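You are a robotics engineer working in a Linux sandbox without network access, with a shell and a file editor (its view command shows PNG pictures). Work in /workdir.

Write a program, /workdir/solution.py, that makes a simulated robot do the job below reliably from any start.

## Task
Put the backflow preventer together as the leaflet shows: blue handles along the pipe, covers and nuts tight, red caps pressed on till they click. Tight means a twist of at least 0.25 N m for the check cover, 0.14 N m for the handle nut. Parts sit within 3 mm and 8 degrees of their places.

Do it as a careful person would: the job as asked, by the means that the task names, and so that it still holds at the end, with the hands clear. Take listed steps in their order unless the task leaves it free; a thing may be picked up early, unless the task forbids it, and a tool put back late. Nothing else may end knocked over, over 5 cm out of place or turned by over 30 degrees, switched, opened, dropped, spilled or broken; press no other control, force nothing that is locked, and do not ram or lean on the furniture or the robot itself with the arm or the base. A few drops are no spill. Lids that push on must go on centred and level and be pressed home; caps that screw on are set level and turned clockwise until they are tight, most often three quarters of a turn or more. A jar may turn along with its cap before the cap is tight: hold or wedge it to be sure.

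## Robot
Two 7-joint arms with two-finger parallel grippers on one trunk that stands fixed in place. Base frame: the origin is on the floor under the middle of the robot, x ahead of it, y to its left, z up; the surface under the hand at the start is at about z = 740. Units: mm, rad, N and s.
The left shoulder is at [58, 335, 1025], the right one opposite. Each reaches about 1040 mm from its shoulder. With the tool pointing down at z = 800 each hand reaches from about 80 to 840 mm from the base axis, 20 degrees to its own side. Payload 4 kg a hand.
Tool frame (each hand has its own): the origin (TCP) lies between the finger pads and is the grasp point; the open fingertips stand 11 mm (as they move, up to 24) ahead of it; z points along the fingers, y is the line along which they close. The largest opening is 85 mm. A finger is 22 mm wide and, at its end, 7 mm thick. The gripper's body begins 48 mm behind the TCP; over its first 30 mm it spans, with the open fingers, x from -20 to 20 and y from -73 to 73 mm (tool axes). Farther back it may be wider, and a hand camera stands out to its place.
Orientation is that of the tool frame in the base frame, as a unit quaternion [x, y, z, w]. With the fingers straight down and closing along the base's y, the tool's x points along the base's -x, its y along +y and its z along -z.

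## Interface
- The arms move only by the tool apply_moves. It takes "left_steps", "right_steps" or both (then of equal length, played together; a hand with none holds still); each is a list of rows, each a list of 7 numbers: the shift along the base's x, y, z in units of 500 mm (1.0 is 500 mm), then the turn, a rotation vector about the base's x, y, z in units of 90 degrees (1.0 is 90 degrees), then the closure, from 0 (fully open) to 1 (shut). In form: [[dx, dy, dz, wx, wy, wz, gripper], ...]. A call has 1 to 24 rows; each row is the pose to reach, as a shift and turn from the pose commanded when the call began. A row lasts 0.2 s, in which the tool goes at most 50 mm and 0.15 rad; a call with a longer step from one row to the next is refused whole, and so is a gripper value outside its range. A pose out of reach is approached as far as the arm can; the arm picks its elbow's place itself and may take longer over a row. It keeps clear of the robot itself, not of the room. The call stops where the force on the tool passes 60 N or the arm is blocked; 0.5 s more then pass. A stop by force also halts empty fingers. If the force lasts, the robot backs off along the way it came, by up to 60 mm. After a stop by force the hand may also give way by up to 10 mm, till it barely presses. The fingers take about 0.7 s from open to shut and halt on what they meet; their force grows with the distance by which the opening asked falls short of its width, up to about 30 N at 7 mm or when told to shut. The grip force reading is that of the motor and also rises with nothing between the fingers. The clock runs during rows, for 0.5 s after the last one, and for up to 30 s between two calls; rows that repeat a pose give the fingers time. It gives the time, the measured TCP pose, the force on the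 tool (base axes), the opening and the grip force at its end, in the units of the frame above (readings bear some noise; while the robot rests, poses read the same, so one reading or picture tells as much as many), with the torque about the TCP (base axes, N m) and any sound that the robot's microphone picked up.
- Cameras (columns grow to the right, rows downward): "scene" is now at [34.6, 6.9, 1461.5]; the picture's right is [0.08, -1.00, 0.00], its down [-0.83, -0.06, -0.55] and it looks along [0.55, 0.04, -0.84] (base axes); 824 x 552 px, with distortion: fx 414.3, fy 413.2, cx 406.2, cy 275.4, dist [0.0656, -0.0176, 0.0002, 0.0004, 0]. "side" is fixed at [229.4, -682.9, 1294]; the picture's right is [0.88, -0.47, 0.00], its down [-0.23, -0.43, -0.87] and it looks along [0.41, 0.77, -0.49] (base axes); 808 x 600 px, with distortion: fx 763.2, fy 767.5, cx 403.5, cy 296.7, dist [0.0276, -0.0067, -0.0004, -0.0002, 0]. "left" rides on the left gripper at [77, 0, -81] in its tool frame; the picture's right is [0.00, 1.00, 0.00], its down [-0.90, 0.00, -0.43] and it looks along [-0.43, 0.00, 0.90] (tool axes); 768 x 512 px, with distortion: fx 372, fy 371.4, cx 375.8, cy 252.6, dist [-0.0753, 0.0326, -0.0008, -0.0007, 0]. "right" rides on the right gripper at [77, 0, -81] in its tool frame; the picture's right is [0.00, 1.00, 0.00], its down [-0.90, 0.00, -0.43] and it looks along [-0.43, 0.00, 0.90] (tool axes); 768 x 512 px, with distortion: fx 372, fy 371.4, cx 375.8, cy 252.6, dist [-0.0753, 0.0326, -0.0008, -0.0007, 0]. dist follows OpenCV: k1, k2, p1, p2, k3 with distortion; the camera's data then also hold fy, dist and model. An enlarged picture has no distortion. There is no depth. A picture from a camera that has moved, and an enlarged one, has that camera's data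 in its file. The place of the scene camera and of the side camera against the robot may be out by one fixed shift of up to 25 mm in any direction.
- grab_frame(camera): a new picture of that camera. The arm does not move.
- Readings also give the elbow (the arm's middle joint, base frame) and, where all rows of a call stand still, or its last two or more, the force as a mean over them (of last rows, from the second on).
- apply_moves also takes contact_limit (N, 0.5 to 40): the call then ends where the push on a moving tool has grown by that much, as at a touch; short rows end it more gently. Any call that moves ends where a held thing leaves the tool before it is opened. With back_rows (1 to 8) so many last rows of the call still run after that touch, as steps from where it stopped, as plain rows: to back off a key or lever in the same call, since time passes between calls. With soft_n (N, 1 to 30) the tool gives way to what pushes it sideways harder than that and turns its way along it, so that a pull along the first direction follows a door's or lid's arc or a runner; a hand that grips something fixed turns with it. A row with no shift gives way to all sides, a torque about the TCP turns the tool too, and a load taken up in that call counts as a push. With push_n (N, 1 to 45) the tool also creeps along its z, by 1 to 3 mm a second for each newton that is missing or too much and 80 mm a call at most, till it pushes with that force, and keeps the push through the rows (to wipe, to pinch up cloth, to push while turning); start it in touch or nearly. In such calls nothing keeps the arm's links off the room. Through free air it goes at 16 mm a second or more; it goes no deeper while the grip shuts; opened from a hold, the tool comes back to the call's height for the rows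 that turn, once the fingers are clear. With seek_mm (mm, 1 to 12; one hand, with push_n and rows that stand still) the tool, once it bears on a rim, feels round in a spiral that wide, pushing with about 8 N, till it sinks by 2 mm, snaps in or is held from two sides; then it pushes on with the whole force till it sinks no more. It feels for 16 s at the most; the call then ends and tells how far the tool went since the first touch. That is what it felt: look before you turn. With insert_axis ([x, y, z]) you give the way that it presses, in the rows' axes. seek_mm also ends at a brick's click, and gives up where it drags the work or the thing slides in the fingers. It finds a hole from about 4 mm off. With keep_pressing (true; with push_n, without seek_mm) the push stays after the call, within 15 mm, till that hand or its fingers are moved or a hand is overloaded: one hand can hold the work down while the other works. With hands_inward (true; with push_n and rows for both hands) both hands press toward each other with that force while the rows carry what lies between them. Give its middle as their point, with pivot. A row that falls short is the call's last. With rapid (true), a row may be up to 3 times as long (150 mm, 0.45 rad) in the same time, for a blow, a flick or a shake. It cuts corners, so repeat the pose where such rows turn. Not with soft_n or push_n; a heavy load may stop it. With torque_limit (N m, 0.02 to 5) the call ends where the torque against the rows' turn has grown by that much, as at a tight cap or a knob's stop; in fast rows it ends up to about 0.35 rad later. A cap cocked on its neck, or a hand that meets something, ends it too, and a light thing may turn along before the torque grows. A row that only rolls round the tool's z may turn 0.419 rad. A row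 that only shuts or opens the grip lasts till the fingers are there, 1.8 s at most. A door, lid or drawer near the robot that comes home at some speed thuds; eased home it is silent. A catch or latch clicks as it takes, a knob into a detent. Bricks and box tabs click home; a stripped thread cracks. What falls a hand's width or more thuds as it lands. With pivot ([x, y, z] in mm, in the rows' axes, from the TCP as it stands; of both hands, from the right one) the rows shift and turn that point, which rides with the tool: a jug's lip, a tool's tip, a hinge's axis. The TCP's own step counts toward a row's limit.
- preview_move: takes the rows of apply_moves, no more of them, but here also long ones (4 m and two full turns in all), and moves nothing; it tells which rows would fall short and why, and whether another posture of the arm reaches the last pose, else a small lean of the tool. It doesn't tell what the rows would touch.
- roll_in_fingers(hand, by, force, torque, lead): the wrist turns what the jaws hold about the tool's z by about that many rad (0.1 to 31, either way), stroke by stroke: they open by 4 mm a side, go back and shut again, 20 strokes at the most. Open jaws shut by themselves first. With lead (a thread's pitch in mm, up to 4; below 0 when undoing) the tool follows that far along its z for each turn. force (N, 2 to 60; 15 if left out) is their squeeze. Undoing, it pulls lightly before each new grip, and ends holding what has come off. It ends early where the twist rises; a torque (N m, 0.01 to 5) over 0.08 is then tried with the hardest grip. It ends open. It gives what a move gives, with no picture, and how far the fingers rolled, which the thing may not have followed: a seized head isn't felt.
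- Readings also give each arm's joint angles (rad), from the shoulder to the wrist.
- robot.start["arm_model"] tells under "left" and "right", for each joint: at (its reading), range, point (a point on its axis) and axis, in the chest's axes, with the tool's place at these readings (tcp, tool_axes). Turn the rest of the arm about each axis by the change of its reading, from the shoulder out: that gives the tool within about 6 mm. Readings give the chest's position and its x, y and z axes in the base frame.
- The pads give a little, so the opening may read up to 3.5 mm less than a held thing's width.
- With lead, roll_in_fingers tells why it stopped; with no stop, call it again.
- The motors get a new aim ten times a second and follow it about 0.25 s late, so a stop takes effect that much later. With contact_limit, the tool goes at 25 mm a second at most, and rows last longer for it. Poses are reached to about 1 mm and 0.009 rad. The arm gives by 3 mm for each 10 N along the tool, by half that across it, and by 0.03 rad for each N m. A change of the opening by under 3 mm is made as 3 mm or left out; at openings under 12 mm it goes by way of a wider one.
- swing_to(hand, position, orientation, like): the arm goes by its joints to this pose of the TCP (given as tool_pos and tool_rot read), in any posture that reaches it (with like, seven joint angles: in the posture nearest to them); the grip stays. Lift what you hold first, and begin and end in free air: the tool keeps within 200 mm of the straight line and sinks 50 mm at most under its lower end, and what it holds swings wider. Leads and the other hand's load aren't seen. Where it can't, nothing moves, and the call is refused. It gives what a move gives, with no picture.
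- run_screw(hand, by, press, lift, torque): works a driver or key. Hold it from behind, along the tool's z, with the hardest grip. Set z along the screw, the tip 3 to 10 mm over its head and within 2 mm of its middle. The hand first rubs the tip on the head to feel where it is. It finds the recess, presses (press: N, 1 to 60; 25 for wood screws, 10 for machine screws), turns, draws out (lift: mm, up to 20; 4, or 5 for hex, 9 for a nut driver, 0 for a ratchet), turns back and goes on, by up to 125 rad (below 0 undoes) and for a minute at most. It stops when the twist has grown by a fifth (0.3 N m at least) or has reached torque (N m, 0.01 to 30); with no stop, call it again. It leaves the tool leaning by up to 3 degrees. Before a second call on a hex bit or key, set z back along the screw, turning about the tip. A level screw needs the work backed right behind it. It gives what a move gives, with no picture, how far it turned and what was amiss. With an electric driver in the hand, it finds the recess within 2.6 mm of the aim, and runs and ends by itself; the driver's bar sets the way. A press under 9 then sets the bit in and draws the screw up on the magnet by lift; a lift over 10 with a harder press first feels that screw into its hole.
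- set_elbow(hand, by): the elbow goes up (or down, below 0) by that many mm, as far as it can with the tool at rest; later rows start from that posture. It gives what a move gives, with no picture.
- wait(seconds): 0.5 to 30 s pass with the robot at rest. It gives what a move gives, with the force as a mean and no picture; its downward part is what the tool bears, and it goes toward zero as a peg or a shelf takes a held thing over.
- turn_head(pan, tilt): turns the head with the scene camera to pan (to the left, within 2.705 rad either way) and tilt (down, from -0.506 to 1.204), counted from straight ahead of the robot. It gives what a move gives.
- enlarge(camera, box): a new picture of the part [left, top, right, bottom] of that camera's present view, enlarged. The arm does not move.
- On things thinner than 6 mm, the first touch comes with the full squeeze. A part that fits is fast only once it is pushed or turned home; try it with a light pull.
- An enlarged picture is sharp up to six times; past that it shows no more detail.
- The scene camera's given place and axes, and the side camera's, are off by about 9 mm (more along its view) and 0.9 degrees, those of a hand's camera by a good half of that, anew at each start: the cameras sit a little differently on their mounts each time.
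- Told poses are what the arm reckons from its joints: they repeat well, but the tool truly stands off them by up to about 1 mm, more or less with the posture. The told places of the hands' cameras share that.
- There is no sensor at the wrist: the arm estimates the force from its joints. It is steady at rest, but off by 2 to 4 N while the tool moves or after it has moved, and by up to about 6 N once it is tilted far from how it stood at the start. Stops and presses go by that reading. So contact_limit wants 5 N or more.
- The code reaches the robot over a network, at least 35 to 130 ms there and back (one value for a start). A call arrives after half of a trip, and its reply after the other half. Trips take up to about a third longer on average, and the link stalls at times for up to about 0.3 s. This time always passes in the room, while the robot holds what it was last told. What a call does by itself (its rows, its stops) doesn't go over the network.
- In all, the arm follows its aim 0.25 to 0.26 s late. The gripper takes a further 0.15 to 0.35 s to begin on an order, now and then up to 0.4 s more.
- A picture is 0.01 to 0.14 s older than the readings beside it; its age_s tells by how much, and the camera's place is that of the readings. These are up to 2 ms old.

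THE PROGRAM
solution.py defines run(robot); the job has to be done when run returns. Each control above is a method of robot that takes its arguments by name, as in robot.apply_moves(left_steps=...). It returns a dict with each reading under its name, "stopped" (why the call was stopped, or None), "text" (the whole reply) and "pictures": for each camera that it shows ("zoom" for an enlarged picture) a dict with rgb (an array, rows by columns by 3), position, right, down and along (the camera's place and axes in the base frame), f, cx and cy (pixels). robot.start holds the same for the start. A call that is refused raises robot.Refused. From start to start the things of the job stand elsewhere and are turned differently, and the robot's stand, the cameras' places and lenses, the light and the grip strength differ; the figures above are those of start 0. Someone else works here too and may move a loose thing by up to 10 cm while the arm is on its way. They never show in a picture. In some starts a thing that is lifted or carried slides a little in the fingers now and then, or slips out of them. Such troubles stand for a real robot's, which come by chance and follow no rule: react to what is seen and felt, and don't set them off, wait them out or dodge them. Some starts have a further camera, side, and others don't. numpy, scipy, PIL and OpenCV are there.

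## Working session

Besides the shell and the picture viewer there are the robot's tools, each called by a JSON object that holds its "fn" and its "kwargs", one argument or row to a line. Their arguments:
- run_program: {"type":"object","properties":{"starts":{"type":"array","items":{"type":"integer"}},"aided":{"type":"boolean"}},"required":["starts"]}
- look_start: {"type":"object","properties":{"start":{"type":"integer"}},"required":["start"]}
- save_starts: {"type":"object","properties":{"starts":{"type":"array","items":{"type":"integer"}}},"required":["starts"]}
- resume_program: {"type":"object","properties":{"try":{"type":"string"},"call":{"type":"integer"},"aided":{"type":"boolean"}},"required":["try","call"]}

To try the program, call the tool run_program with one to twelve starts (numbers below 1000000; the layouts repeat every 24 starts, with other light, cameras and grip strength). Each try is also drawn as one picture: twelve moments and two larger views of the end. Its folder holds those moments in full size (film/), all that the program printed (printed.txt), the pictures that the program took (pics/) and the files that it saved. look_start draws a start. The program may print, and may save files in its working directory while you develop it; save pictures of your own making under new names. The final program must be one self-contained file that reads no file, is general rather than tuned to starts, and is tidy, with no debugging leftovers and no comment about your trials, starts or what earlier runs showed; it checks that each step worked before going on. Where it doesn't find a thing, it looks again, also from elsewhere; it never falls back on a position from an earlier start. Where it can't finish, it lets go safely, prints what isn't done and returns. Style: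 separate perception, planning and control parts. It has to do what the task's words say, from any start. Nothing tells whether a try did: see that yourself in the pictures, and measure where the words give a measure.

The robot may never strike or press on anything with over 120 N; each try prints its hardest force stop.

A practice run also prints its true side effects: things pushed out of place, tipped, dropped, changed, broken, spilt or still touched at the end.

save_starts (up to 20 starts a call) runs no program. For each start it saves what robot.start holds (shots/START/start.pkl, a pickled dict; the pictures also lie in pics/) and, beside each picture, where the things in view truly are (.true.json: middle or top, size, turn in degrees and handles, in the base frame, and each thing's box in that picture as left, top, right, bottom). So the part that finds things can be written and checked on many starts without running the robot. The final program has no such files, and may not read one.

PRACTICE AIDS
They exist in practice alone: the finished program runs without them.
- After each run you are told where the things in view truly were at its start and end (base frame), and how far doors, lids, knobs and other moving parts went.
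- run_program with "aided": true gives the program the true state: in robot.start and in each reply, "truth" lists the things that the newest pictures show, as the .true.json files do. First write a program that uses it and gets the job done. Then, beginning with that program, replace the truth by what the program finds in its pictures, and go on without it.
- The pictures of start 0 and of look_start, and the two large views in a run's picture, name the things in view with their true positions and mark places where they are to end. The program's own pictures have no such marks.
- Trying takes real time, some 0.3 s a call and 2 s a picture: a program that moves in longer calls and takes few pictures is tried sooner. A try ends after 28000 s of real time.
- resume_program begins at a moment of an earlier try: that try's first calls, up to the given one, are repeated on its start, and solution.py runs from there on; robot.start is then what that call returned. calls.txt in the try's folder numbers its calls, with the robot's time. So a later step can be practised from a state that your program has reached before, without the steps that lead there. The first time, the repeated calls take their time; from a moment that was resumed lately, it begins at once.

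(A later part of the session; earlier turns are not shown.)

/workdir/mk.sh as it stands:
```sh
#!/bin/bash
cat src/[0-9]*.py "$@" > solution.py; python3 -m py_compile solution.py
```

```bash
cd /workdir && cat src/42_plan.py
```

```text
# ======================================================================================
# Planning: routes, viewpoints, grips, and where to set a part down
# ======================================================================================

def box_points(low, high, step):
    """Points on the faces of a box."""
    points = np.array(list(itertools.product(*(np.linspace(a, b, int(np.ceil((b - a) / step)) + 1)
                                               for a, b in zip(low, high)))))
    return points[((points == low) | (points == high)).any(1)]


@lru_cache(None)
def finger_points(opening):
    gap, tip = opening / 2, fingertip(opening)
    finger = np.vstack([box_points((-11, gap, tip - 14), (11, gap + 7.5, tip), 4),
                        box_points((-11, gap, tip - 44), (11, gap + 15, tip - 14), 8),
                        box_points((-18, gap, -48), (18, min(gap + 38, 73), tip - 44), 12)])
    return np.vstack([finger, finger * (1, -1, 1)])


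HAND_POINTS = np.vstack([box_points(low, high, 16) for low, high in (
    ((-20, -73, -78), (20, 73, -48)), ((-40, -45, -160), (45, 45, -78)), ((45, -22, -120), (105, 22, -68)),
    ((-45, -47, -190), (78, 47, -158)), ((-45, -45, -340), (45, 45, -190)))])


class Terrain:
    """A map of heights, which tells how far points stay above it."""

    def __init__(self, heights, solids=()):
        self.heights = heights.copy()
        for shape, where in solids:
            stamp(self.heights, shape, where)
        self.widened = lru_cache(None)(lambda by: cv2.dilate(self.heights, disc(by)))

    def gap(self, where, points, aside=0):
        points = apply(where, points)
        return float((points[:, 2] - self.widened(aside)[cells(points)]).min())


class Scene:
    """What is known of the table: the ground, the body, the parts on it, and the loose ones."""

    def __init__(self):
        self.ground, self.body = None, None
        self.fitted = {}            # (kind, place): the part's pose in the body's frame
        self.loose, self.dismissed, self.pegs = [], [], []

    def assembly(self, without=None):
        return [(BODY, self.body)] + [(key[0].shape, self.body @ where)
                                      for key, where in self.fitted.items() if key != without]

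    def terrain(self, without=None):
        if self.ground is None:
            return Terrain(np.full(MAP_SHAPE, TALL - 30, np.float32))
        pegs = [peg for peg in self.pegs
                if not (without and on_peg(without) and length(peg[1][:3, 3] - without.middle) < 8)]
        loose = [part.solid for part in self.loose if part is not without]
        return Terrain(self.ground.heights, self.assembly() + pegs + loose)

    def free_places(self, kind):
        return [place for place in kind.places if (kind, place) not in self.fitted]

    def parts(self, kind):
        return [part for part in self.loose if part.kind is kind]


def route(reach, terrain, points, start, goal, twist):
    """Poses from start to goal, like a string pulled taut over what these points of the tool would touch."""
    way = [start, *map(reach.pulled_in, between(start, goal, 17, 0.06, reach.laps(start, goal, twist))[:-1]), goal]
    for _ in range(2):
        heights = np.array([min(p[2, 3] + max(25 - terrain.gap(p, points, 12), 0), TALL + 70) for p in way])
        for _ in range(len(way) ** 2):
            heights[1:-1] = np.maximum(heights[1:-1], (heights[:-2] + heights[2:]) / 2)
        way = [reach.pulled_in(shifted(p, (z - p[2, 3]) * UP)) if z > p[2, 3] + 1 else p for p, z in zip(way, heights)]
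    way = way[:-1:2] + way[-1:]
    return way[way[0] is start:] + ([] if way[-1] is goal else [way[-1], goal])


def viewpoint(target, azimuth, elevation, distance):
    """The tool's pose from which the camera sees the target a little above the middle of its picture."""
    rot = turn(azimuth * UP) @ turn((np.pi / 2 - CAMERA_PITCH - elevation) * Y) @ DOWN
    return pose(target - rot @ apply(CAMERA_MOUNT, distance * unit(np.array([0, -0.1, 1]))), rot)


def viewpoints(reach, terrain, target, count, twist, used=()):
    """So many poses to look at the target from, unlike each other and unlike the views used so far."""
    options = []
    for azimuth, elevation, distance in itertools.product(range(0, 360, 20), (40, 52, 64.5, 77), (190, 250, 320)):
        tool = viewpoint(target, np.radians(azimuth), np.radians(elevation), distance)
        strain = reach.strain(tool)
        if strain < np.inf and terrain.gap(tool, np.vstack([HAND_POINTS, finger_points(60)]), 12) > 20:
            sight = apply(tool, CAMERA_MOUNT[:3, 3]) - target
            hidden = terrain.gap(pose(target), np.outer(np.linspace(0.2, 1, 25), sight)) < 0
            options.append((strain / 6 + distance / 80 + ((elevation - 60) / 25) ** 2 + 3 * hidden
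                            + 0.15 * abs(reach.twist(tool) - twist), unit(sight), tool))
    sights, chosen = [unit(view.eye - target) for view in used], []
    for _ in range(count if options else 0):
        _, sight, tool = min(options, key=lambda option: option[0] + sum(
            4 * np.exp(-(angle_between(option[1], other) / 0.5) ** 2) for other in sights))
        sights.append(sight)
        chosen.append(tool)
    chosen.sort(key=reach.twist)
    return chosen[::-1] if chosen and 2 * twist > reach.twist(chosen[0]) + reach.twist(chosen[-1]) else chosen


def survey_poses(side, round_number):
    """Poses high over one side of the table. Each round looks from other places."""
    shift = np.array([(0, 0), (-25, 70), (20, -60)][round_number % 3])
    rows = (230, 500) if side == "left" else (-30, -310)
    stops = [(420, 5), (560, 20), (720, 28)]
    return [pose((*(shift + (x, y)).clip((410, -400), (720, 520)), 1010), tool_rot(np.pi, -np.radians(lean) * Y))
            for y, order in zip(rows, (1, -1)) for x, lean in stops[::order]]


def parking_pose(side):
    return pose((400, 470 if side == "left" else -450, 1000), tool_rot(np.pi))


# ---- Bringing the body within reach

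def reach_margin(reaches, body):
    """How well the body's places can be reached from above: each by some hand, and each pair by one hand each."""
    spare = {place: [reach.spare(pose(apply(body, (*place, 150)), DOWN)) for reach in reaches]
             for place in COCKS + CHAMBERS + STEMS}
    shared = min(max(min(spare[a][0], spare[b][1]), min(spare[a][1], spare[b][0])) for a, b in (CHAMBERS, STEMS))
    return 3 * min(min(map(max, spare.values())), 25) + min(shared, 25)


def plan_slide(reaches, scene):
    """The shift of the body over bare table that best brings it within reach."""
    footprint = np.zeros(MAP_SHAPE, np.float32)
    stamp(footprint, block((-174, -74, 0), (174, 74, 1)), scene.body)
    room = depth_in(closed(scene.ground.bare | (footprint > 0), 2) > 0)
    rim = apply(scene.body, box_points((-160, -60, 0), (160, 60, 1), 8))
    best = (reach_margin(reaches, scene.body) + 35, np.zeros(3))
    for shift in itertools.product(range(-280, 41, 10), range(-200, 201, 10), [0.0]):
        shift = np.array(shift)
        gaps = room[cells(rim + np.linspace(0, 1, 20)[:, None, None] * shift)].min(1)
        if gaps.min() >= min(gaps[0], 10) - 1:
            score = reach_margin(reaches, shifted(scene.body, shift)) + min(gaps[-1], 30) / 2 - 0.15 * length(shift)
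            best = max(best, (score, shift), key=lambda pair: pair[0])
    return best[1]


def slide_grip(reach, body, shift):
    """The cost and the tool's pose for dragging the body with a finger in each chamber."""
    middle, options = apply(body, (0, 0, 83)), []
    for lean, side in itertools.product((0, 0.1, 0.2), (1, -1)):
        tool = pose(middle, tool_rot(heading(body[:3, 0]) + side * np.pi / 2,
                                     lean * level(reach.azimuth(middle) - np.pi / 2)))
        options.append((reach.strain(tool, tool @ pose(-42 * UP), shifted(tool, shift)) + 80 * lean, tool))
    return min(options, key=lambda option: option[0])


# ---- Taking a part to its place

def assign(reaches, scene, kind, baffled):
    """Which loose part of this kind to take next, with which arm, and to which place. One that blocks a place is first.

    baffled lists the arms that have found no way to take a part, each with where that part was."""
    def effort(part, place, reach):
        at_part = reach.spare(pose(part.middle + 70 * UP, DOWN))
        at_place = reach.spare(pose(apply(scene.body, (*place, kind.entry + 56)), DOWN))
        return (max(20 - at_part, 0) * (0.3 if at_part > -130 else 3) + 0.3 * max(25 - at_place, 0)
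                + 60 * (at_place < 0) + 0.01 * length(part.middle - reach.shoulder)
                + sum(150 for arm, point in baffled if arm is reach and length(point - part.middle) < 15)
                - 1000 * blocks(part, scene.body, place))

    def best_arm(part, place):
        return min((effort(part, place, reach), arm) for arm, reach in enumerate(reaches))

    parts = scene.parts(kind)
    pairs = min((list(zip(parts, places)) for places in itertools.permutations(scene.free_places(kind))),
                key=lambda pairs: sum(best_arm(*pair)[0] for pair in pairs))
    part, place = min(pairs, key=lambda pair: best_arm(*pair))
    return part, best_arm(part, place)[1], place


@dataclass(eq=False)
class Grip:
    """A way to take a part. Grips of one family differ only by a turn about the part's axis."""
    part: Part
    hold: Hold
    tool: np.ndarray                # in the part's frame
    opening: float
    family: tuple
    cost: float

    @property
    def pose(self):
        return self.part.pose @ self.tool

    @property
    def approach(self):
        """The pose from which the fingers come straight down on the part."""
        nearest = apply(inverse(self.tool), self.part.kind.shape.vertices)[:, 2].min()
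        ahead = 18 if self.hold is WALL_PINCH else fingertip(self.opening) - nearest + 8
        return self.pose @ pose(-ahead * UP)


def aspects(part):
    """The part's equivalent poses that are worth planning with; a round one gets a level y axis."""
    both = [part, part.flipped()] if part.kind.two_way else [part]
    for aspect in both:
        if len(both) == 1 or aspect.tilt < np.radians(110):
            spin = 0 if part.kind.spin or aspect.tilt < 0.01 else heading(aspect.pose[2, :3])
            yield Part(part.kind, aspect.pose @ pose(rot=turn(spin * UP)), part.match)


def on_peg(part):
    return part.kind in (GASKET, NUT) and BOARD + 4 < part.foot < BOARD + 20 and np.sin(part.tilt) < 0.1


def pad_grips(part):
    """Grips with the part between the pads."""
    for hold in part.kind.holds:
        tip = fingertip(hold.width)
        pad = np.array(list(itertools.product((-11, 11), [0], (tip, tip - 38))))
        for line, pitch in itertools.product(hold.lines, range(-180, 180, 10)):
            rot = tool_rot(np.radians(line - 90)) @ turn(np.radians(pitch) * Y)
            if (part.pose[:3, :3] @ rot)[2, 2] < -np.cos(np.radians(47)):
                for (rank, height), depth in itertools.product(enumerate(hold.heights), (7, 5, 3.5, 2)):
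                    tool = pose(height * UP + (depth - tip) * rot[:, 2], rot)
                    if apply(tool, pad)[:, 2].min() > hold.floor:
                        yield Grip(part, hold, tool, hold.width + 10, (id(hold), pitch, height, depth),
                                   3 * rank + 0.8 * (7 - depth) + 0.02 * abs(pitch))


def wall_grips(part):
    """Grips that pinch a ring's wall from within and without. Over a peg, the hand has to lean outward."""
    for roll, way in itertools.product(np.radians([36] if on_peg(part) else [0, 18]), np.radians(range(0, 360, 15))):
        out = level(way)
        rot = tool_rot(way + np.pi / 2, roll * np.cross(UP, out))
        tip = 13.7 * out + 0.9 * UP + WALL_PINCH.width / 2 * (out * np.cos(roll) - UP * np.sin(roll))
        for side in (0, np.pi):
            yield Grip(part, WALL_PINCH, pose(tip - fingertip(WALL_PINCH.width) * rot[:, 2], rot @ turn(side * UP)),
                       15, (roll, side), -20.0)


def grips_on(part, tried):
    """All grips on the part. After two failures to pinch a ring's wall, one try goes to its outside."""
    failures = sum(length(old[:3, 3] - part.middle) < 45 for old in tried)
    for aspect in aspects(part):
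        if part.kind is GASKET and aspect.tilt < 0.8 and failures % 3 < 2:
            yield from wall_grips(aspect)
        yield from pad_grips(aspect)


def rated(reach, terrain, grips, tried=()):
    """Those of the grips that the arm can take, the best first. Those like one that has failed count for less."""
    possible = []
    for grip in grips:
        tool, fingers = grip.pose, finger_points(grip.opening)
        gap = min(terrain.gap(tool, fingers), terrain.gap(tool, finger_points(grip.hold.width)))
        if gap > -5 and terrain.gap(tool, HAND_POINTS, 6) > 4:
            grip.cost += (reach.strain(tool, grip.approach, shifted(tool, 25 * UP))
                          + 20 * angle_between(tool[:3, 2], -UP) ** 2
                          + 15 * max((-2 if grip.hold is WALL_PINCH else 1.15) - gap, 0)
                          + sum(3 * (terrain.gap(tool, fingers, aside) < min(gap, 0) - 2) for aside in (4, 10))
                          + sum(20 * (abs(old[:3, 1] @ tool[:3, 1]) > 0.9 and old[:3, 2] @ tool[:3, 2] > 0.95)
                                for old in tried if length(old[:3, 3] - tool[:3, 3]) < 40))
            possible.append(grip)
    return sorted((grip for grip in possible if grip.cost < np.inf), key=lambda grip: grip.cost)


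@dataclass
class Setting:
    """Where a held part is to be brought, and how far above that it has to be let go."""
    cost: float = np.inf
    target: np.ndarray = None
    drop: float = 0.0
    place: tuple = None             # the place on the body, or None for a spot on the table


def best_setting(reach, terrain, hold, held, targets, slack, rises):
    """The best of these poses to bring a part to, that is held at this pose in the tool's frame."""
    best, grip = Setting(), inverse(held)
    fingers = np.vstack([finger_points(hold.width), finger_points(hold.width + 8)])
    if hold is WALL_PINCH and angle_between(held[:3, 2], -UP) > 0.4:
        fingers = fingers[np.hypot(*apply(grip, fingers)[:, :2].T) > 21]
    for target in targets:
        tool = target @ grip
        drop = max(0.8 - terrain.gap(tool, fingers), 4 - terrain.gap(tool, HAND_POINTS, 6), 0)
        if drop <= slack + 0.3:
            cost = (reach.strain(tool, *(shifted(tool, by * UP) for by in rises)) + 1.2 * drop
                    + 20 * angle_between(tool[:3, 2], -UP) ** 2)
            if cost < best.cost:
                best = Setting(cost, target, drop)
    return best


def fitting(reach, terrain, body, kind, place, hold, held):
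    """How to fit a held part to its place."""
    if angle_between(held[:3, 2], -UP) > hold.pitch:
        return Setting()
    spins = (0, 180) if kind is HANDLE else range(0, 360, 15)
    targets = [body @ pose((*place, kind.rest), turn(np.radians(spin) * UP)) for spin in spins]
    setting = best_setting(reach, terrain, hold, held, targets, kind.slack, [kind.entry + 6 - kind.rest])
    setting.place = place
    return setting


def free_spots(reaches, arm, scene, terrain, near):
    """The best spots of bare table for this arm to set a part down on, other than where it is, each with its cost."""
    room, spots = depth_in((closed(scene.ground.bare, 2) > 0) & (terrain.heights <= TABLE)), []
    for row, column in np.argwhere(room[::20, ::20] > 35) * 20:
        point = cell_points(row, column, TABLE)
        spare = [reach.spare(pose(point + 90 * UP, DOWN)) for reach in reaches]
        if length(point - near) > 30 and reaches[arm].spare(pose(point + 50 * UP, DOWN)) > 0:
            spots.append((0.2 * max(30 - min(spare), 0) + max(30 - max(spare), 0)
                          + 0.2 * max(80 - room[row, column], 0) + 0.01 * length(point - near), point))
    return sorted(spots, key=lambda spot: spot[0])[:12]


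def laying_down(reach, terrain, spots, kind, hold, held, tilt, slack=4):
    """How to set a held part on the table with this tilt, so that it can be taken anew."""
    best, line = Setting(), unit(held[1, :3] * (1, 1, 0))
    for rot in [turn(side * tilt * line) for side in ((1, -1) if tilt else (1,))]:
        if (rot @ held[:3, :3].T)[2, 2] > -np.cos(np.radians(76)):
            continue
        lift = -(kind.shape.vertices @ rot[2]).min()
        for cost, point in spots:
            if cost < best.cost:
                targets = [pose(point + lift * UP, turn(np.radians(yaw) * UP) @ rot) for yaw in range(0, 360, 30)]
                setting = best_setting(reach, terrain, hold, held, targets, slack, [25])
                setting.cost += cost
                best = min(best, setting, key=lambda option: option.cost)
    return best


def plan_transfer(reaches, arm, scene, part, place, tried):
    """The best grip on a part and what to do with it: fit it if may be, else stand it or lay it on the table."""
    reach, terrain = reaches[arm], scene.terrain(without=part)
    grips = rated(reach, terrain, grips_on(part, tried), tried)
    spots = lru_cache(None)(lambda: free_spots(reaches, arm, scene, terrain, part.middle))
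    ways = [(0, lambda grip: fitting(reach, terrain, scene.body, part.kind, place, grip.hold, inverse(grip.tool)))]
    for extra, tilt in ((50, 0), (120, np.pi / 2)):
        ways.append((extra, lambda grip, tilt=tilt: laying_down(reach, terrain, spots(), part.kind, grip.hold,
                                                                inverse(grip.tool), tilt)))
    best = (np.inf, None, None)
    for extra, way in ways:
        settings = {}
        for grip in itertools.takewhile(lambda grip: grip.cost + extra < best[0], grips):
            if grip.family not in settings:
                settings[grip.family] = way(grip)
            if grip.cost + extra + settings[grip.family].cost < best[0]:
                best = (grip.cost + extra + settings[grip.family].cost, grip, way)
    return best[1], best[2] and best[2](best[1])
```

```bash
cd /workdir && sed -i s/@N@/107/ tr1.py && ./mk.sh devresume.py tr1.py
```

```text
(no output)
```

{"fn": "resume_program", "kwargs": {
  "try": "031_start70",
  "call": 107
}}

```text
start 70: the program ran to its end; ended at 330 s after 88 calls; force stops 0; side effects: none; picture: runs/032_start70/film.png
truly, at the start (base frame, mm): backflow preventer middle [649.0, -11.0, 785.0], turned 33.0 degrees; check seat middle [541.0, 356.0, 762.0], turned -17.0 degrees; check poppet middle [498.0, 286.0, 763.0], turned 122.0 degrees; check spring middle [527.0, 428.0, 747.0], turned -92.0 degrees; cover gasket middle [665.0, 230.0, 761.0], turned -90.0 degrees; tee handle middle [711.0, 445.0, 751.0], turned -38.0 degrees; check seat middle [587.0, -253.0, 764.0], turned -132.0 degrees; check poppet middle [570.0, -177.0, 763.0], turned 10.0 degrees; check spring middle [483.0, -225.0, 756.0], turned -147.0 degrees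; cover gasket middle [660.0, -238.0, 761.0], turned -91.0 degrees; tee handle middle [775.0, -345.0, 754.0], turned 125.0 degrees; check cover middle [665.0, 305.0, 768.0], turned -90.0 degrees; handle nut middle [730.0, 380.0, 760.0], turned -90.0 degrees; test cock cap middle [732.0, 347.0, 757.0], turned -116.0 degrees; check cover middle [659.0, -313.0, 768.0], turned -91.0 degrees; handle nut middle [722.0, -390.0, 760.0], turned -91.0 degrees
truly, at the end (base frame, mm): backflow preventer middle [567.0, 24.0, 785.0], turned 33.0 degrees; check seat middle [541.0, 356.0, 761.0], turned -18.0 degrees; check poppet middle [498.0, 286.0, 763.0], turned 122.0 degrees; check spring middle [527.0, 428.0, 747.0], turned -92.0 degrees; cover gasket middle [664.0, 231.0, 761.0], turned -90.0 degrees; tee handle middle [711.0, 446.0, 751.0], turned -36.0 degrees; check seat middle [590.0, -253.0, 764.0], turned -133.0 degrees; check poppet middle [571.0, -178.0, 763.0], turned 11.0 degrees; check spring middle [483.0, -225.0, 756.0], turned -147.0 degrees; cover gasket middle [669.0, -238.0, 761.0], turned -100.0 degrees; tee handle middle [777.0, -347.0, 754.0], turned 124.0 degrees; check cover middle [667.0, 305.0, 768.0], turned -89.0 degrees; handle nut middle [731.0, 381.0, 760.0], turned -89.0 degrees; test cock cap middle [733.0, 348.0, 757.0], turned -115.0 degrees; check cover middle [661.0, -314.0, 768.0], turned -92.0 degrees; handle nut middle [723.0, -391.0, 760.0], turned -92.0 degrees
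```

```bash
cd /workdir; grep -v '^  \.' runs/032_start70/say.txt | cut -c1-220; cat runs/032_start70/printed.txt | head
```

```text
inspect gasket [ 661.31 -238.09  760.94] moved [ 0.65 -1.1   2.8 ] foot 759.0 tilt 0.0 match 0.63 out 0.75
CYCLE right s 3 sq 6.8 z 776.1 778.6 o 7.5/24 Fz 8.1 -> 7.5 eng 1.3 tilt 1.0 match 0.53
  back [-0.   -0.36 -0.37] 0.62
CYCLE right s 2 sq 6.8 z 777.0 778.9 o 7.5/33 Fz 5.3 -> 7.5 eng 2.6 tilt 3.0 match 0.53
  back [0.26 0.34 0.41] 0.44
CYCLE right s 4 sq 6.8 z 777.0 779.1 o 8.1/32 Fz 4.2 -> 8.1 eng 2.1 tilt 4.4 match 0.56
  back [ 0.66 -1.15 -0.31] 0.62
CYCLE right s 3 sq 3.3 z 777.5 779.5 o 7.5/30 Fz 9.4 -> 4.8 eng 4.5 tilt 0.4 match 0.09
inspect gasket [665.34 230.14 760.7 ] moved [-2.76 -2.86 -0.31] foot 758.7 tilt 0.0 match 0.65 out 0.70
CYCLE left s 3 sq 6.8 z 776.7 778.9 o 7.5/19 Fz 3.4 -> 7.5 eng 2.0 tilt 2.1 match 0.49
  back [ 0.16 -0.    0.  ] 0.56
CYCLE left s 2 sq 6.8 z 776.6 778.7 o 8.1/22 Fz 2.9 -> 8.1 eng 2.7 tilt 2.6 match 0.52
  back [-0.02 -0.15  0.76] 0.27
```

```bash
cd /workdir; cut -c1-230 runs/032_start70/say.txt | sed -n 1,75p; cat show.py
```

```text
  .1 170.5  right_s=11 [647.6, -237.6, 855.5] F[0.2, -0.9, 2.2] T0.1 o39.9/0.0 q[-0.4, 1.1, -0.4]
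  .3 175.2  right_s=20 [656.5, -244.9, 856.4] F[-0.7, 0.7, 3.3] T-0.09 o39.9/0.0 q[-0.0, 0.9, -2.0]
inspect gasket [ 661.31 -238.09  760.94] moved [ 0.65 -1.1   2.8 ] foot 759.0 tilt 0.0 match 0.63 out 0.75
  .5 180.9  right_s=23 [641.3, -203.7, 808.1] F[2.6, 1.0, 2.3] T-0.11 o16.8/0.0 q[-0.1, 1.0, -0.6]
  .6 182.3  right_s=4 [641.5, -204.2, 794.9] F[2.7, 0.1, 2.9] T-0.2 o16.8/0.1 q[-0.1, 1.0, -0.6]
  .7 183.5  right_s=3 [641.7, -204.1, 794.0] F[0.7, -1.2, 1.5] T0.09 o16.8/0.1 q[-0.1, 1.0, -0.6]
  .8 185.3  contact=6.0 right_s=6 [646.1, -214.8, 779.8] F[1.5, -2.2, 1.7] T-0.08 o16.8/0.0 q[-0.1, 1.0, -0.6]
  .9 188.1  contact=5 right_s=11 [645.7, -213.8, 776.1] F[-0.6, -1.4, 5.2] T0.07 o16.8/0.1 q[-0.1, 1.0, -0.6]
  .10 189.9  right_s=2 [646.6, -212.2, 778.6] F[-0.5, 0.6, 8.1] T-0.27 o7.5/24.3 q[-0.1, 1.0, -0.6]
  .11 192.5  contact=15 right_s=10 [646.5, -214.6, 799.0] F[1.3, -0.9, -0.5] T-0.31 o7.5/23.3 q[-0.1, 1.0, -0.6]
  .13 194.8  right_s=8 [646.8, -214.6, 798.7] F[1.2, -0.7, 2.7] T-0.06 o7.5/23.5 q[-0.1, 1.0, -0.6]
CYCLE right s 3 sq 6.8 z 776.1 778.6 o 7.5/24 Fz 8.1 -> 7.5 eng 1.3 tilt 1.0 match 0.53
  .14 196.0  right_s=3 [644.5, -210.7, 798.6] F[0.2, -1.9, 0.8] T0.25 o7.2/23.0 q[-0.1, 1.0, -0.6]
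  .15 198.4  contact=5 right_s=8 [645.0, -210.8, 780.6] F[-0.1, -0.4, 2.2] T-0.17 o7.2/23.0 q[-0.1, 1.0, -0.6] stopped in row 8 (right hand): TOUCH
  .16 199.8  right_s=2 [645.0, -210.9, 780.6] F[-0.1, -0.4, 2.1] T-0.16 o17.1/0.1 q[-0.1, 1.0, -0.6]
  .17 201.5  right_s=6 [637.9, -198.0, 800.9] F[2.1, -2.4, -0.3] T0.03 o17.1/0.0 q[-0.1, 1.0, -0.6]
  back [-0.   -0.36 -0.37] 0.62
  .19 203.8  right_s=8 [650.0, -199.8, 794.1] F[1.5, -0.9, 3.0] T0.03 o17.1/0.0 q[-0.1, 1.2, -0.6]
  .20 205.0  right_s=3 [650.8, -199.4, 795.0] F[1.5, -0.6, 1.6] T0.12 o17.1/0.2 q[-0.1, 1.2, -0.6]
  .21 206.8  contact=6.0 right_s=6 [653.1, -209.5, 780.0] F[0.5, 0.0, 1.5] T0.01 o17.1/0.1 q[-0.1, 1.2, -0.6]
  .22 209.5  contact=5 right_s=11 [653.7, -209.3, 777.0] F[1.9, 0.2, 3.9] T-0.04 o17.1/0.0 q[-0.1, 1.2, -0.6] stopped in row 10 (right hand): TOUCH
  .23 211.1  right_s=2 [653.6, -209.9, 778.9] F[1.1, -0.3, 5.3] T-0.2 o7.5/32.9 q[-0.1, 1.2, -0.6]
  .24 213.7  contact=15 right_s=10 [653.4, -209.4, 801.8] F[-0.2, 0.7, -2.3] T-0.05 o7.5/32.7 q[-0.1, 1.2, -0.6]
  .26 216.0  right_s=8 [653.2, -210.1, 801.6] F[1.6, 0.9, 1.2] T-0.27 o7.5/33.1 q[-0.1, 1.2, -0.6]
CYCLE right s 2 sq 6.8 z 777.0 778.9 o 7.5/33 Fz 5.3 -> 7.5 eng 2.6 tilt 3.0 match 0.53
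  .27 217.2  right_s=3 [653.0, -207.9, 801.7] F[1.9, -0.9, 1.2] T-0.3 o7.5/33.0 q[-0.1, 1.2, -0.6]
  .28 219.6  contact=5 right_s=9 [653.4, -208.3, 780.5] F[2.3, -0.3, 4.6] T-0.02 o7.5/33.5 q[-0.1, 1.2, -0.6]
  .29 221.0  right_s=2 [652.5, -207.8, 778.6] F[-0.5, -1.5, 2.5] T0.19 o17.1/0.1 q[-0.1, 1.2, -0.6]
  .30 222.8  right_s=6 [649.0, -193.6, 799.2] F[1.8, -0.3, 0.2] T-0.22 o17.1/0.2 q[-0.1, 1.2, -0.6]
  back [0.26 0.34 0.41] 0.44
  .32 225.1  right_s=8 [660.5, -200.0, 793.7] F[0.3, -1.9, 1.3] T0.1 o17.1/0.0 q[-0.0, 1.5, -0.6]
  .33 226.3  right_s=3 [661.5, -199.8, 794.9] F[0.7, -1.0, 0.6] T-0.11 o17.1/0.1 q[-0.0, 1.5, -0.6]
  .34 228.1  contact=6.0 right_s=6 [660.2, -210.9, 780.3] F[1.8, 0.8, 1.6] T-0.16 o17.1/0.1 q[-0.1, 1.4, -0.7]
  .35 230.7  contact=5 right_s=11 [660.5, -210.6, 777.0] F[1.3, -0.6, 3.0] T-0.09 o17.1/0.0 q[-0.1, 1.4, -0.7] stopped in row 10 (right hand): TOUCH
  .36 232.6  right_s=2 [660.3, -209.6, 779.1] F[-1.2, 0.8, 4.2] T0.04 o8.1/32.1 q[-0.1, 1.4, -0.7]
  .37 235.2  contact=15 right_s=10 [660.3, -210.5, 801.7] F[0.6, -2.2, 1.5] T0.11 o8.1/32.2 q[-0.1, 1.5, -0.7]
  .39 237.5  right_s=8 [660.5, -210.6, 801.8] F[-0.1, -0.8, 1.0] T0.06 o8.1/32.3 q[-0.1, 1.5, -0.6]
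CYCLE right s 4 sq 6.8 z 777.0 779.1 o 8.1/32 Fz 4.2 -> 8.1 eng 2.1 tilt 4.4 match 0.56
  .40 238.7  right_s=3 [660.1, -206.9, 801.2] F[1.2, -0.1, 2.5] T-0.1 o8.1/32.0 q[-0.1, 1.5, -0.7]
  .41 241.1  contact=5 right_s=9 [660.0, -207.3, 780.7] F[2.0, -0.4, 4.6] T-0.13 o8.1/31.5 q[-0.1, 1.4, -0.7]
  .42 242.5  right_s=2 [659.2, -206.8, 778.8] F[0.9, 0.1, 1.7] T-0.15 o16.5/0.1 q[-0.1, 1.4, -0.7]
  .43 244.3  right_s=6 [659.2, -192.2, 799.6] F[2.3, -0.9, -1.5] T-0.2 o16.5/0.1 q[-0.1, 1.5, -0.6]
  back [ 0.66 -1.15 -0.31] 0.62
  .45 248.4  right_s=17 [633.4, -265.7, 794.5] F[-1.1, -1.9, 6.0] T-0.06 o16.5/0.1 q[-0.7, 0.1, -0.7]
  .46 249.6  right_s=3 [634.5, -266.1, 794.2] F[-1.2, -1.8, 4.7] T-0.14 o16.5/0.1 q[-0.7, 0.2, -0.7]
  .47 251.4  contact=6.0 right_s=6 [641.1, -259.1, 780.1] F[0.7, -2.7, 5.5] T0.05 o16.5/0.0 q[-0.7, 0.1, -0.7]
  .48 254.0  contact=5 right_s=11 [641.3, -259.4, 777.5] F[2.2, -3.1, 6.2] T0.14 o16.5/0.0 q[-0.7, 0.1, -0.7] stopped in row 10 (right hand): TOUCH
  .49 255.9  right_s=2 [641.3, -259.8, 779.5] F[0.4, -3.9, 9.4] T0.16 o7.5/30.2 q[-0.7, 0.1, -0.7]
  .50 258.0  contact=15 right_s=10 [641.8, -259.4, 796.9] F[-0.3, -1.9, 2.1] T-0.18 o10.5/0.1 q[-0.7, 0.2, -0.7] stopped in row 8 (right hand): the held thing left the tool; the commanded pose is now the measured one
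  .51 259.2  contact=15 right_s=3 [641.4, -259.6, 802.6] F[-0.2, -3.1, 3.1] T-0.13 o4.8/0.1 q[-0.7, 0.2, -0.7]
  .53 261.5  right_s=8 [641.6, -259.6, 802.5] F[0.9, -2.1, 3.3] T0.05 o4.8/0.0 q[-0.7, 0.2, -0.7]
CYCLE right s 3 sq 3.3 z 777.5 779.5 o 7.5/30 Fz 9.4 -> 4.8 eng 4.5 tilt 0.4 match 0.09
  .54 262.9  right_s=2 [641.6, -259.5, 802.5] F[1.0, -2.2, 3.3] T0.05 o16.8/0.0 q[-0.7, 0.2, -0.7]
  .55 266.3  right_s=14 [399.7, -449.9, 1000.6] F[0.8, -0.9, 1.6] T0.13 o16.8/0.1 q[-1.0, 1.2, 0.0]
  .56 269.6  left_st=13 [656.7, 236.8, 858.7] F[-0.6, 0.8, 0.0] T0.07 o39.9/0.1 q[-0.5, 1.2, -0.1]
  .58 274.9  left_st=23 [663.3, 240.6, 859.8] F[0.4, 1.1, -0.7] T-0.09 o39.9/0.2 q[-0.0, 0.9, -2.0]
inspect gasket [665.34 230.14 760.7 ] moved [-2.76 -2.86 -0.31] foot 758.7 tilt 0.0 match 0.65 out 0.70
  .60 280.5  left_st=23 [636.1, 214.7, 815.6] F[-1.3, 2.5, -0.1] T-0.12 o16.8/0.2 q[-0.0, 0.5, -0.7]
  .61 282.7  left_st=8 [631.7, 210.3, 794.0] F[-1.8, 2.1, -0.6] T0.04 o16.8/0.0 q[0.1, 0.5, -0.6]
  .62 283.9  left_st=3 [631.5, 211.5, 794.2] F[-1.8, 2.0, -0.4] T0.04 o16.8/0.0 q[0.1, 0.5, -0.6]
  .63 285.7  contact=6.0 left_st=6 [640.3, 215.3, 779.6] F[-1.5, 2.8, -0.7] T-0.16 o16.8/0.1 q[0.1, 0.5, -0.6]
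  .64 288.1  contact=5 left_st=11 [640.4, 215.7, 776.7] F[-1.9, 2.9, 0.6] T-0.17 o16.8/0.0 q[0.1, 0.5, -0.6] stopped in row 9 (left hand): TOUCH
  .65 289.6  left_st=2 [640.8, 214.9, 778.9] F[-2.4, 2.4, 3.4] T-0.27 o7.5/18.7 q[0.1, 0.5, -0.6]
  .66 292.1  contact=15 left_st=10 [640.3, 215.6, 802.0] F[-0.7, 1.8, -1.0] T-0.3 o7.5/18.2 q[0.0, 0.5, -0.5]
  .68 294.5  left_st=8 [640.4, 215.3, 801.9] F[-1.2, 1.7, -1.3] T-0.2 o7.5/18.3 q[0.0, 0.5, -0.5]
CYCLE left s 3 sq 6.8 z 776.7 778.9 o 7.5/19 Fz 3.4 -> 7.5 eng 2.0 tilt 2.1 match 0.49
  .69 295.6  left_st=3 [637.8, 214.9, 801.9] F[-0.7, 1.6, -1.2] T-0.16 o7.5/18.3 q[0.0, 0.5, -0.5]
  .70 298.0  contact=5 left_st=9 [638.0, 214.7, 778.9] F[0.5, 1.4, 0.8] T-0.06 o7.5/17.8 q[0.1, 0.5, -0.6]
  .71 299.6  left_st=2 [637.7, 214.8, 778.7] F[-0.6, 1.7, 0.0] T-0.05 o16.8/0.0 q[0.1, 0.5, -0.6]
  .72 301.4  left_st=6 [625.0, 208.0, 799.2] F[-1.4, 1.6, -0.5] T-0.14 o16.8/0.1 q[0.1, 0.5, -0.6]
  back [ 0.16 -0.    0.  ] 0.56
  .74 306.6  left_st=22 [637.3, 258.3, 793.8] F[-0.6, 1.3, 0.5] T-0.08 o16.8/0.0 q[-0.8, 0.2, -1.1]
  .75 307.7  left_st=3 [637.0, 259.1, 793.8] F[-0.7, 1.2, 0.3] T-0.05 o16.8/0.1 q[-0.8, 0.2, -1.1]
  .76 309.5  contact=6.0 left_st=6 [644.9, 250.9, 780.5] F[1.1, 1.3, -0.8] T-0.12 o16.8/0.0 q[-0.7, 0.1, -1.1]
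  .77 312.4  contact=5 left_st=11 [644.6, 251.3, 776.6] F[1.2, 1.3, 0.0] T-0.16 o16.5/0.0 q[-0.7, 0.1, -1.1] stopped in row 11 (left hand): TOUCH
"""show RUN n1 n2 ... : logged pictures (by call number) with their fits"""
from dv import *
def picture(l,size=(480,320),raw=False):
    v=logview(l); items=[]
    for f in l.get('fits',[]):
        if 'kind' in f and not raw: items.append((BODY if f['kind']=='body' else KINDS[f['kind']].shape,f['pose']))
    im=cv2.resize(draw(v,items[-2:],1,7),size,interpolation=cv2.INTER_AREA)
    cv2.putText(im,'%d %s'%(l['n'],l['tag']),(4,16),0,.5,(255,255,255),2); cv2.putText(im,'%d %s'%(l['n'],l['tag']),(4,16),0,.5,(0,0,0),1); return im
if __name__=='__main__':
    L=load(sys.argv[1]); ims=[]
    for a in sys.argv[2:]:
        raw=a.endswith('r'); a=a.rstrip('r')
        lo,hi=(a.split('-')*2)[:2] if '-' in a else (a,a)
        ims+=[picture(l,raw=raw) for l in L if int(lo)<=l['n']<=int(hi)]
    ims+=[ims[0]*0]*(-len(ims)%3)
    cv2.imwrite('tmp/a.png',np.vstack([np.hstack(ims[k:k+3]) for k in range(0,len(ims),3)]))
```

```bash
cd /workdir && rm -f tmp/a.png; python3 show.py 032_start70 12r 25r 38r 52r 67r 18 31 44 80-90; sed -n 76,100p runs/032_start70/say.txt | cut -c1-200
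```

```text
  .78 314.0  left_st=2 [645.4, 250.8, 778.7] F[1.5, 1.2, 2.9] T-0.26 o8.1/21.5 q[-0.7, 0.1, -1.1]
  .79 316.6  contact=15 left_st=10 [644.9, 251.7, 801.8] F[0.6, 1.6, -0.6] T-0.21 o8.1/21.0 q[-0.8, 0.2, -1.1]
  .81 318.9  left_st=8 [645.0, 250.8, 802.0] F[0.9, 0.8, -0.7] T-0.02 o8.1/21.3 q[-0.8, 0.2, -1.1]
CYCLE left s 2 sq 6.8 z 776.6 778.7 o 8.1/22 Fz 2.9 -> 8.1 eng 2.7 tilt 2.6 match 0.52
  .82 320.1  left_st=3 [643.1, 252.3, 802.0] F[1.4, 0.5, -1.0] T0.01 o8.1/21.1 q[-0.8, 0.2, -1.1]
  .83 322.5  contact=5 left_st=9 [643.6, 251.8, 779.5] F[1.7, 1.1, 2.0] T0.03 o8.1/21.6 q[-0.7, 0.1, -1.1]
  .84 323.9  left_st=2 [642.9, 251.9, 778.2] F[0.4, 1.2, -0.8] T-0.05 o16.8/0.0 q[-0.7, 0.1, -1.1]
  .85 325.6  left_st=6 [632.7, 262.4, 798.2] F[0.4, 1.1, -0.8] T0.0 o16.8/0.1 q[-0.8, 0.2, -1.1]
  back [-0.02 -0.15  0.76] 0.27
  .87 326.8  left_st=2 [632.6, 262.4, 798.1] F[0.3, 1.1, -0.9] T0.01 o16.8/0.0 q[-0.8, 0.2, -1.1]
  .88 330.2  left_st=14 [399.9, 469.6, 1000.1] F[-0.5, 0.9, -0.3] T0.02 o16.8/0.2 q[-1.4, 1.3, -0.2]
```

View /workdir/tmp/a.png

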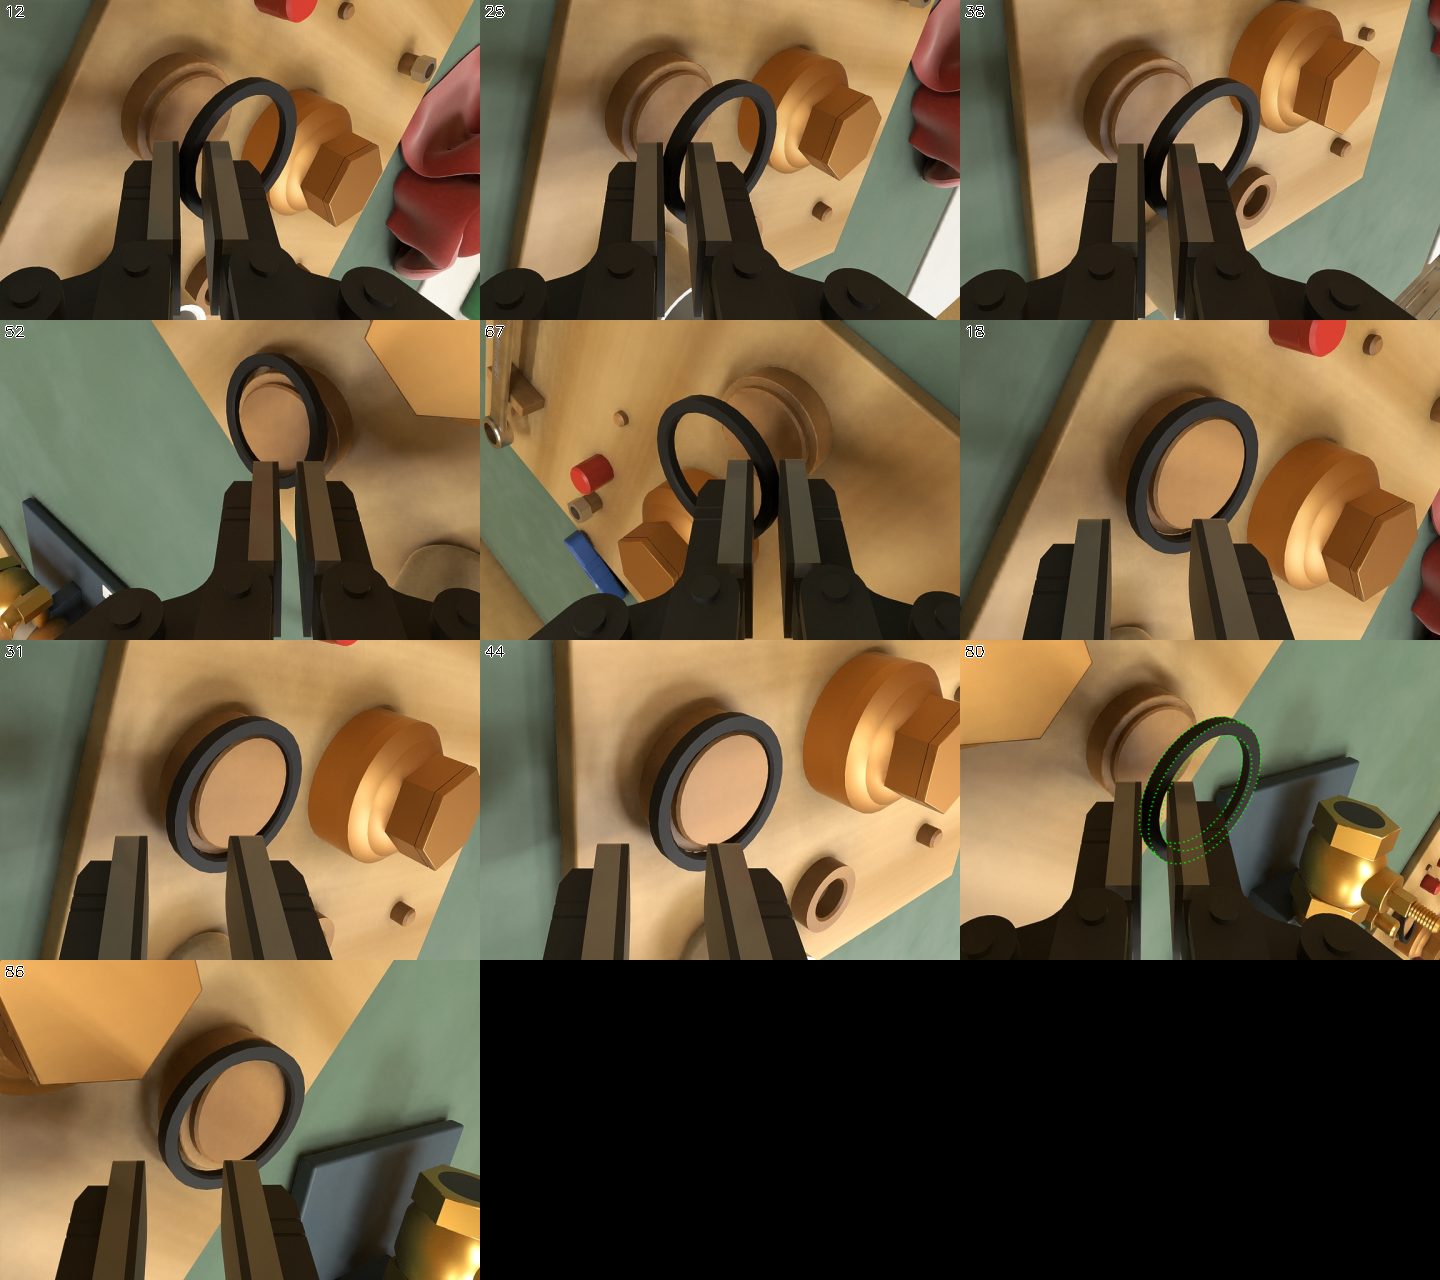

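```bash
cd /workdir && grep -n "=====\|SETBACK" runs/031_start70/say.txt | cut -c1-150 | sed -n 1,80p; cat t_pinch.py | head -40
```

```text
65:===== cap right (-86, -40) [ 713. -258.  754.] 167.4 real 246
102:===== cap left (86, -40) [732. 347. 756.] 238.6 real 330
141:===== cap right (0, -40) [ 744. -276.  753.] 298.7 real 402
179:===== seat left (-42, 0) [541. 356. 760.] 355.0 real 466
208:===== seat right (42, 0) [ 588. -251.  762.] 406.7 real 519
236:===== poppet left (-42, 0) [498. 286. 761.] 450.6 real 569
262:===== poppet right (42, 0) [ 571. -175.  757.] 493.6 real 615
293:===== spring right (-42, 0) [ 482. -223.  753.] 548.7 real 675
318:===== spring right (42, 0) [ 871. -138.  781.] 589.3 real 725
330:SETBACK spring Setback the fingers did not close on the spring as planned
333:===== spring right (42, 0) [ 879. -145.  769.] 610.3 real 747
339:SETBACK spring Missing the spring is not where it was seen
359:===== spring left (42, 0) [621.  77. 751.] 654.9 real 811
366:SETBACK spring Missing the spring is not where it was seen
383:===== spring right (42, 0) [ 721. -387.  756.] 721.5 real 905
390:SETBACK spring Missing the spring is not where it was seen
410:===== spring left (42, 0) [732. 379. 752.] 796.7 real 1000
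418:SETBACK spring Missing the spring is not where it was seen
437:===== spring right (42, 0) [879.  -4. 766.] 870.3 real 1096
446:SETBACK spring Setback the spring has moved
449:===== spring left (42, 0) [881.   5. 787.] 904.5 real 1135
462:SETBACK spring Setback the fingers did not close on the spring as planned
465:===== spring left (42, 0) [883.  19. 789.] 932.0 real 1161
477:SETBACK spring Setback the fingers did not close on the spring as planned
480:===== spring left (42, 0) [883.  18. 775.] 957.0 real 1189
492:SETBACK spring Setback the fingers did not close on the spring as planned
495:===== spring left (42, 0) [887.  27. 777.] 978.0 real 1210
504:SETBACK spring Setback the spring has moved
507:===== spring left (42, 0) [888.  44. 789.] 995.1 real 1229
519:SETBACK spring Setback the fingers did not close on the spring as planned
522:===== spring left (42, 0) [888.  40. 786.] 1017.0 real 1250
531:SETBACK spring Setback the spring has moved
534:===== spring left (42, 0) [887.  47. 798.] 1034.6 real 1269
546:SETBACK spring Setback the fingers did not close on the spring as planned
549:===== spring left (42, 0) [889.  58. 794.] 1061.4 real 1296
558:SETBACK spring Setback the spring has moved
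561:===== spring left (42, 0) [888.  64. 813.] 1078.7 real 1314
570:SETBACK spring Setback the spring has moved
573:===== gasket right (-42, 0) [ 662. -235.  759.] 1095.5 real 1331
586:SETBACK gasket Missing the gasket is not in the hand
606:===== gasket right (-42, 0) [ 664. -239.  760.] 1159.5 real 1413
643:SETBACK gasket Missing the gasket is not seen at its place
669:===== gasket left (-42, 0) [667. 232. 761.] 1301.1 real 1629
701:SETBACK gasket Missing no gasket was found
718:SETBACK gasket Missing no gasket was found
736:SETBACK gasket Missing no gasket was found
754:SETBACK gasket Missing no gasket was found
772:SETBACK gasket Missing no gasket was found
790:SETBACK gasket Missing no gasket was found
808:SETBACK gasket Missing no gasket was found
826:SETBACK gasket Missing no gasket was found
844:SETBACK gasket Missing no gasket was found
862:SETBACK gasket Missing no gasket was found
880:SETBACK gasket Missing no gasket was found
898:SETBACK gasket Missing no gasket was found
916:===== cover right (-42, 0) [ 659. -313.  766.] 1879.8 real 2580
927:SETBACK cover Missing the cover is not in the hand
947:===== cover right (42, 0) [ 659. -311.  766.] 1946.7 real 2678
980:===== cover left (-42, 0) [665. 306. 767.] 2104.5 real 3058
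1015:===== handle left (128, 0) [712. 445. 751.] 2250.8 real 3569
1043:===== handle right (-128, 0) [ 775. -343.  753.] 2292.7 real 3649
1070:===== nut left (128, 0) [537. 428. 751.] 2337.0 real 3714
1078:SETBACK nut Missing the nut is not where it was seen
1097:===== nut right (-128, 0) [ 722. -388.  758.] 2395.0 real 3789
1140:===== nut left (128, 0) [730. 381. 761.] 2646.6 real 4635
import re,glob,sys,numpy as np
rows=[]
for f in sorted(glob.glob('runs/02[346]_*/say.txt')+glob.glob('runs/03[1-9]_*/say.txt')):
    t=open(f,errors='ignore').read()
    for b in t.split('===== ')[1:]:
        if not b.startswith('gasket') or not re.search(r'plan .* w 8.8 .* lean 36 ->',b): continue
        ls=b.split('\n'); i=[k for k,l in enumerate(ls) if l.startswith('plan')][0]
        c=np.array(re.search(r'\[(.*?)\]',ls[i-1]).group(1).split(),float)
        k=[k for k,l in enumerate(ls) if 'contact=5 ' in l][0]
        def g(l):
            m=re.search(r' \[([-\d., ]+)\] F\[([-\d., ]+)\] T\S+ o([\d.]+)/([\d.]+) q\[(.*?)\]',l); return np.array(eval(m.group(1))),np.array(eval(m.group(2))),float(m.group(3)),float(m.group(4)),eval(m.group(5))
        a,b2,d=g(ls[k]),g(ls[k+1]),g(ls[k+2])
        out=b2[0][:2]-c[:2]; u=out/np.linalg.norm(out)
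        bad='DROP' if re.search('SETBACK.*(left the tool|not in the hand|slipped)',b) else 'SWUNG' if 'swung' in b or d[2]<6.5 else ''
        ld=re.search(r'load gasket shift \[(.*?)\] turn \[(.*?)\] match ([\d.]+)',b)
        rows.append('%s %s dir %4.0f q7 %4.1f z %.1f %.1f r %.1f %.1f %.1f Fz %4.1f %4.1f Fr %4.1f o %.1f/%2.0f -> %.1f %s %s'%(f[5:-8].replace('start',''),b.split()[1][0],np.degrees(np.arctan2(u[1],u[0])),a[4][2],a[0][2],b2[0][2],(a[0][:2]-c[:2])@u,out@u,(d[0][:2]-c[:2])@u,a[1][2],b2[1][2],b2[1][:2]@u,b2[2],b2[3],d[2],'T' if 'TOUCH' in ls[k] else '-',bad))
print('\n'.join(sorted(rows,key=lambda r:(r.split()[1],float(r.split()[3])))))
```

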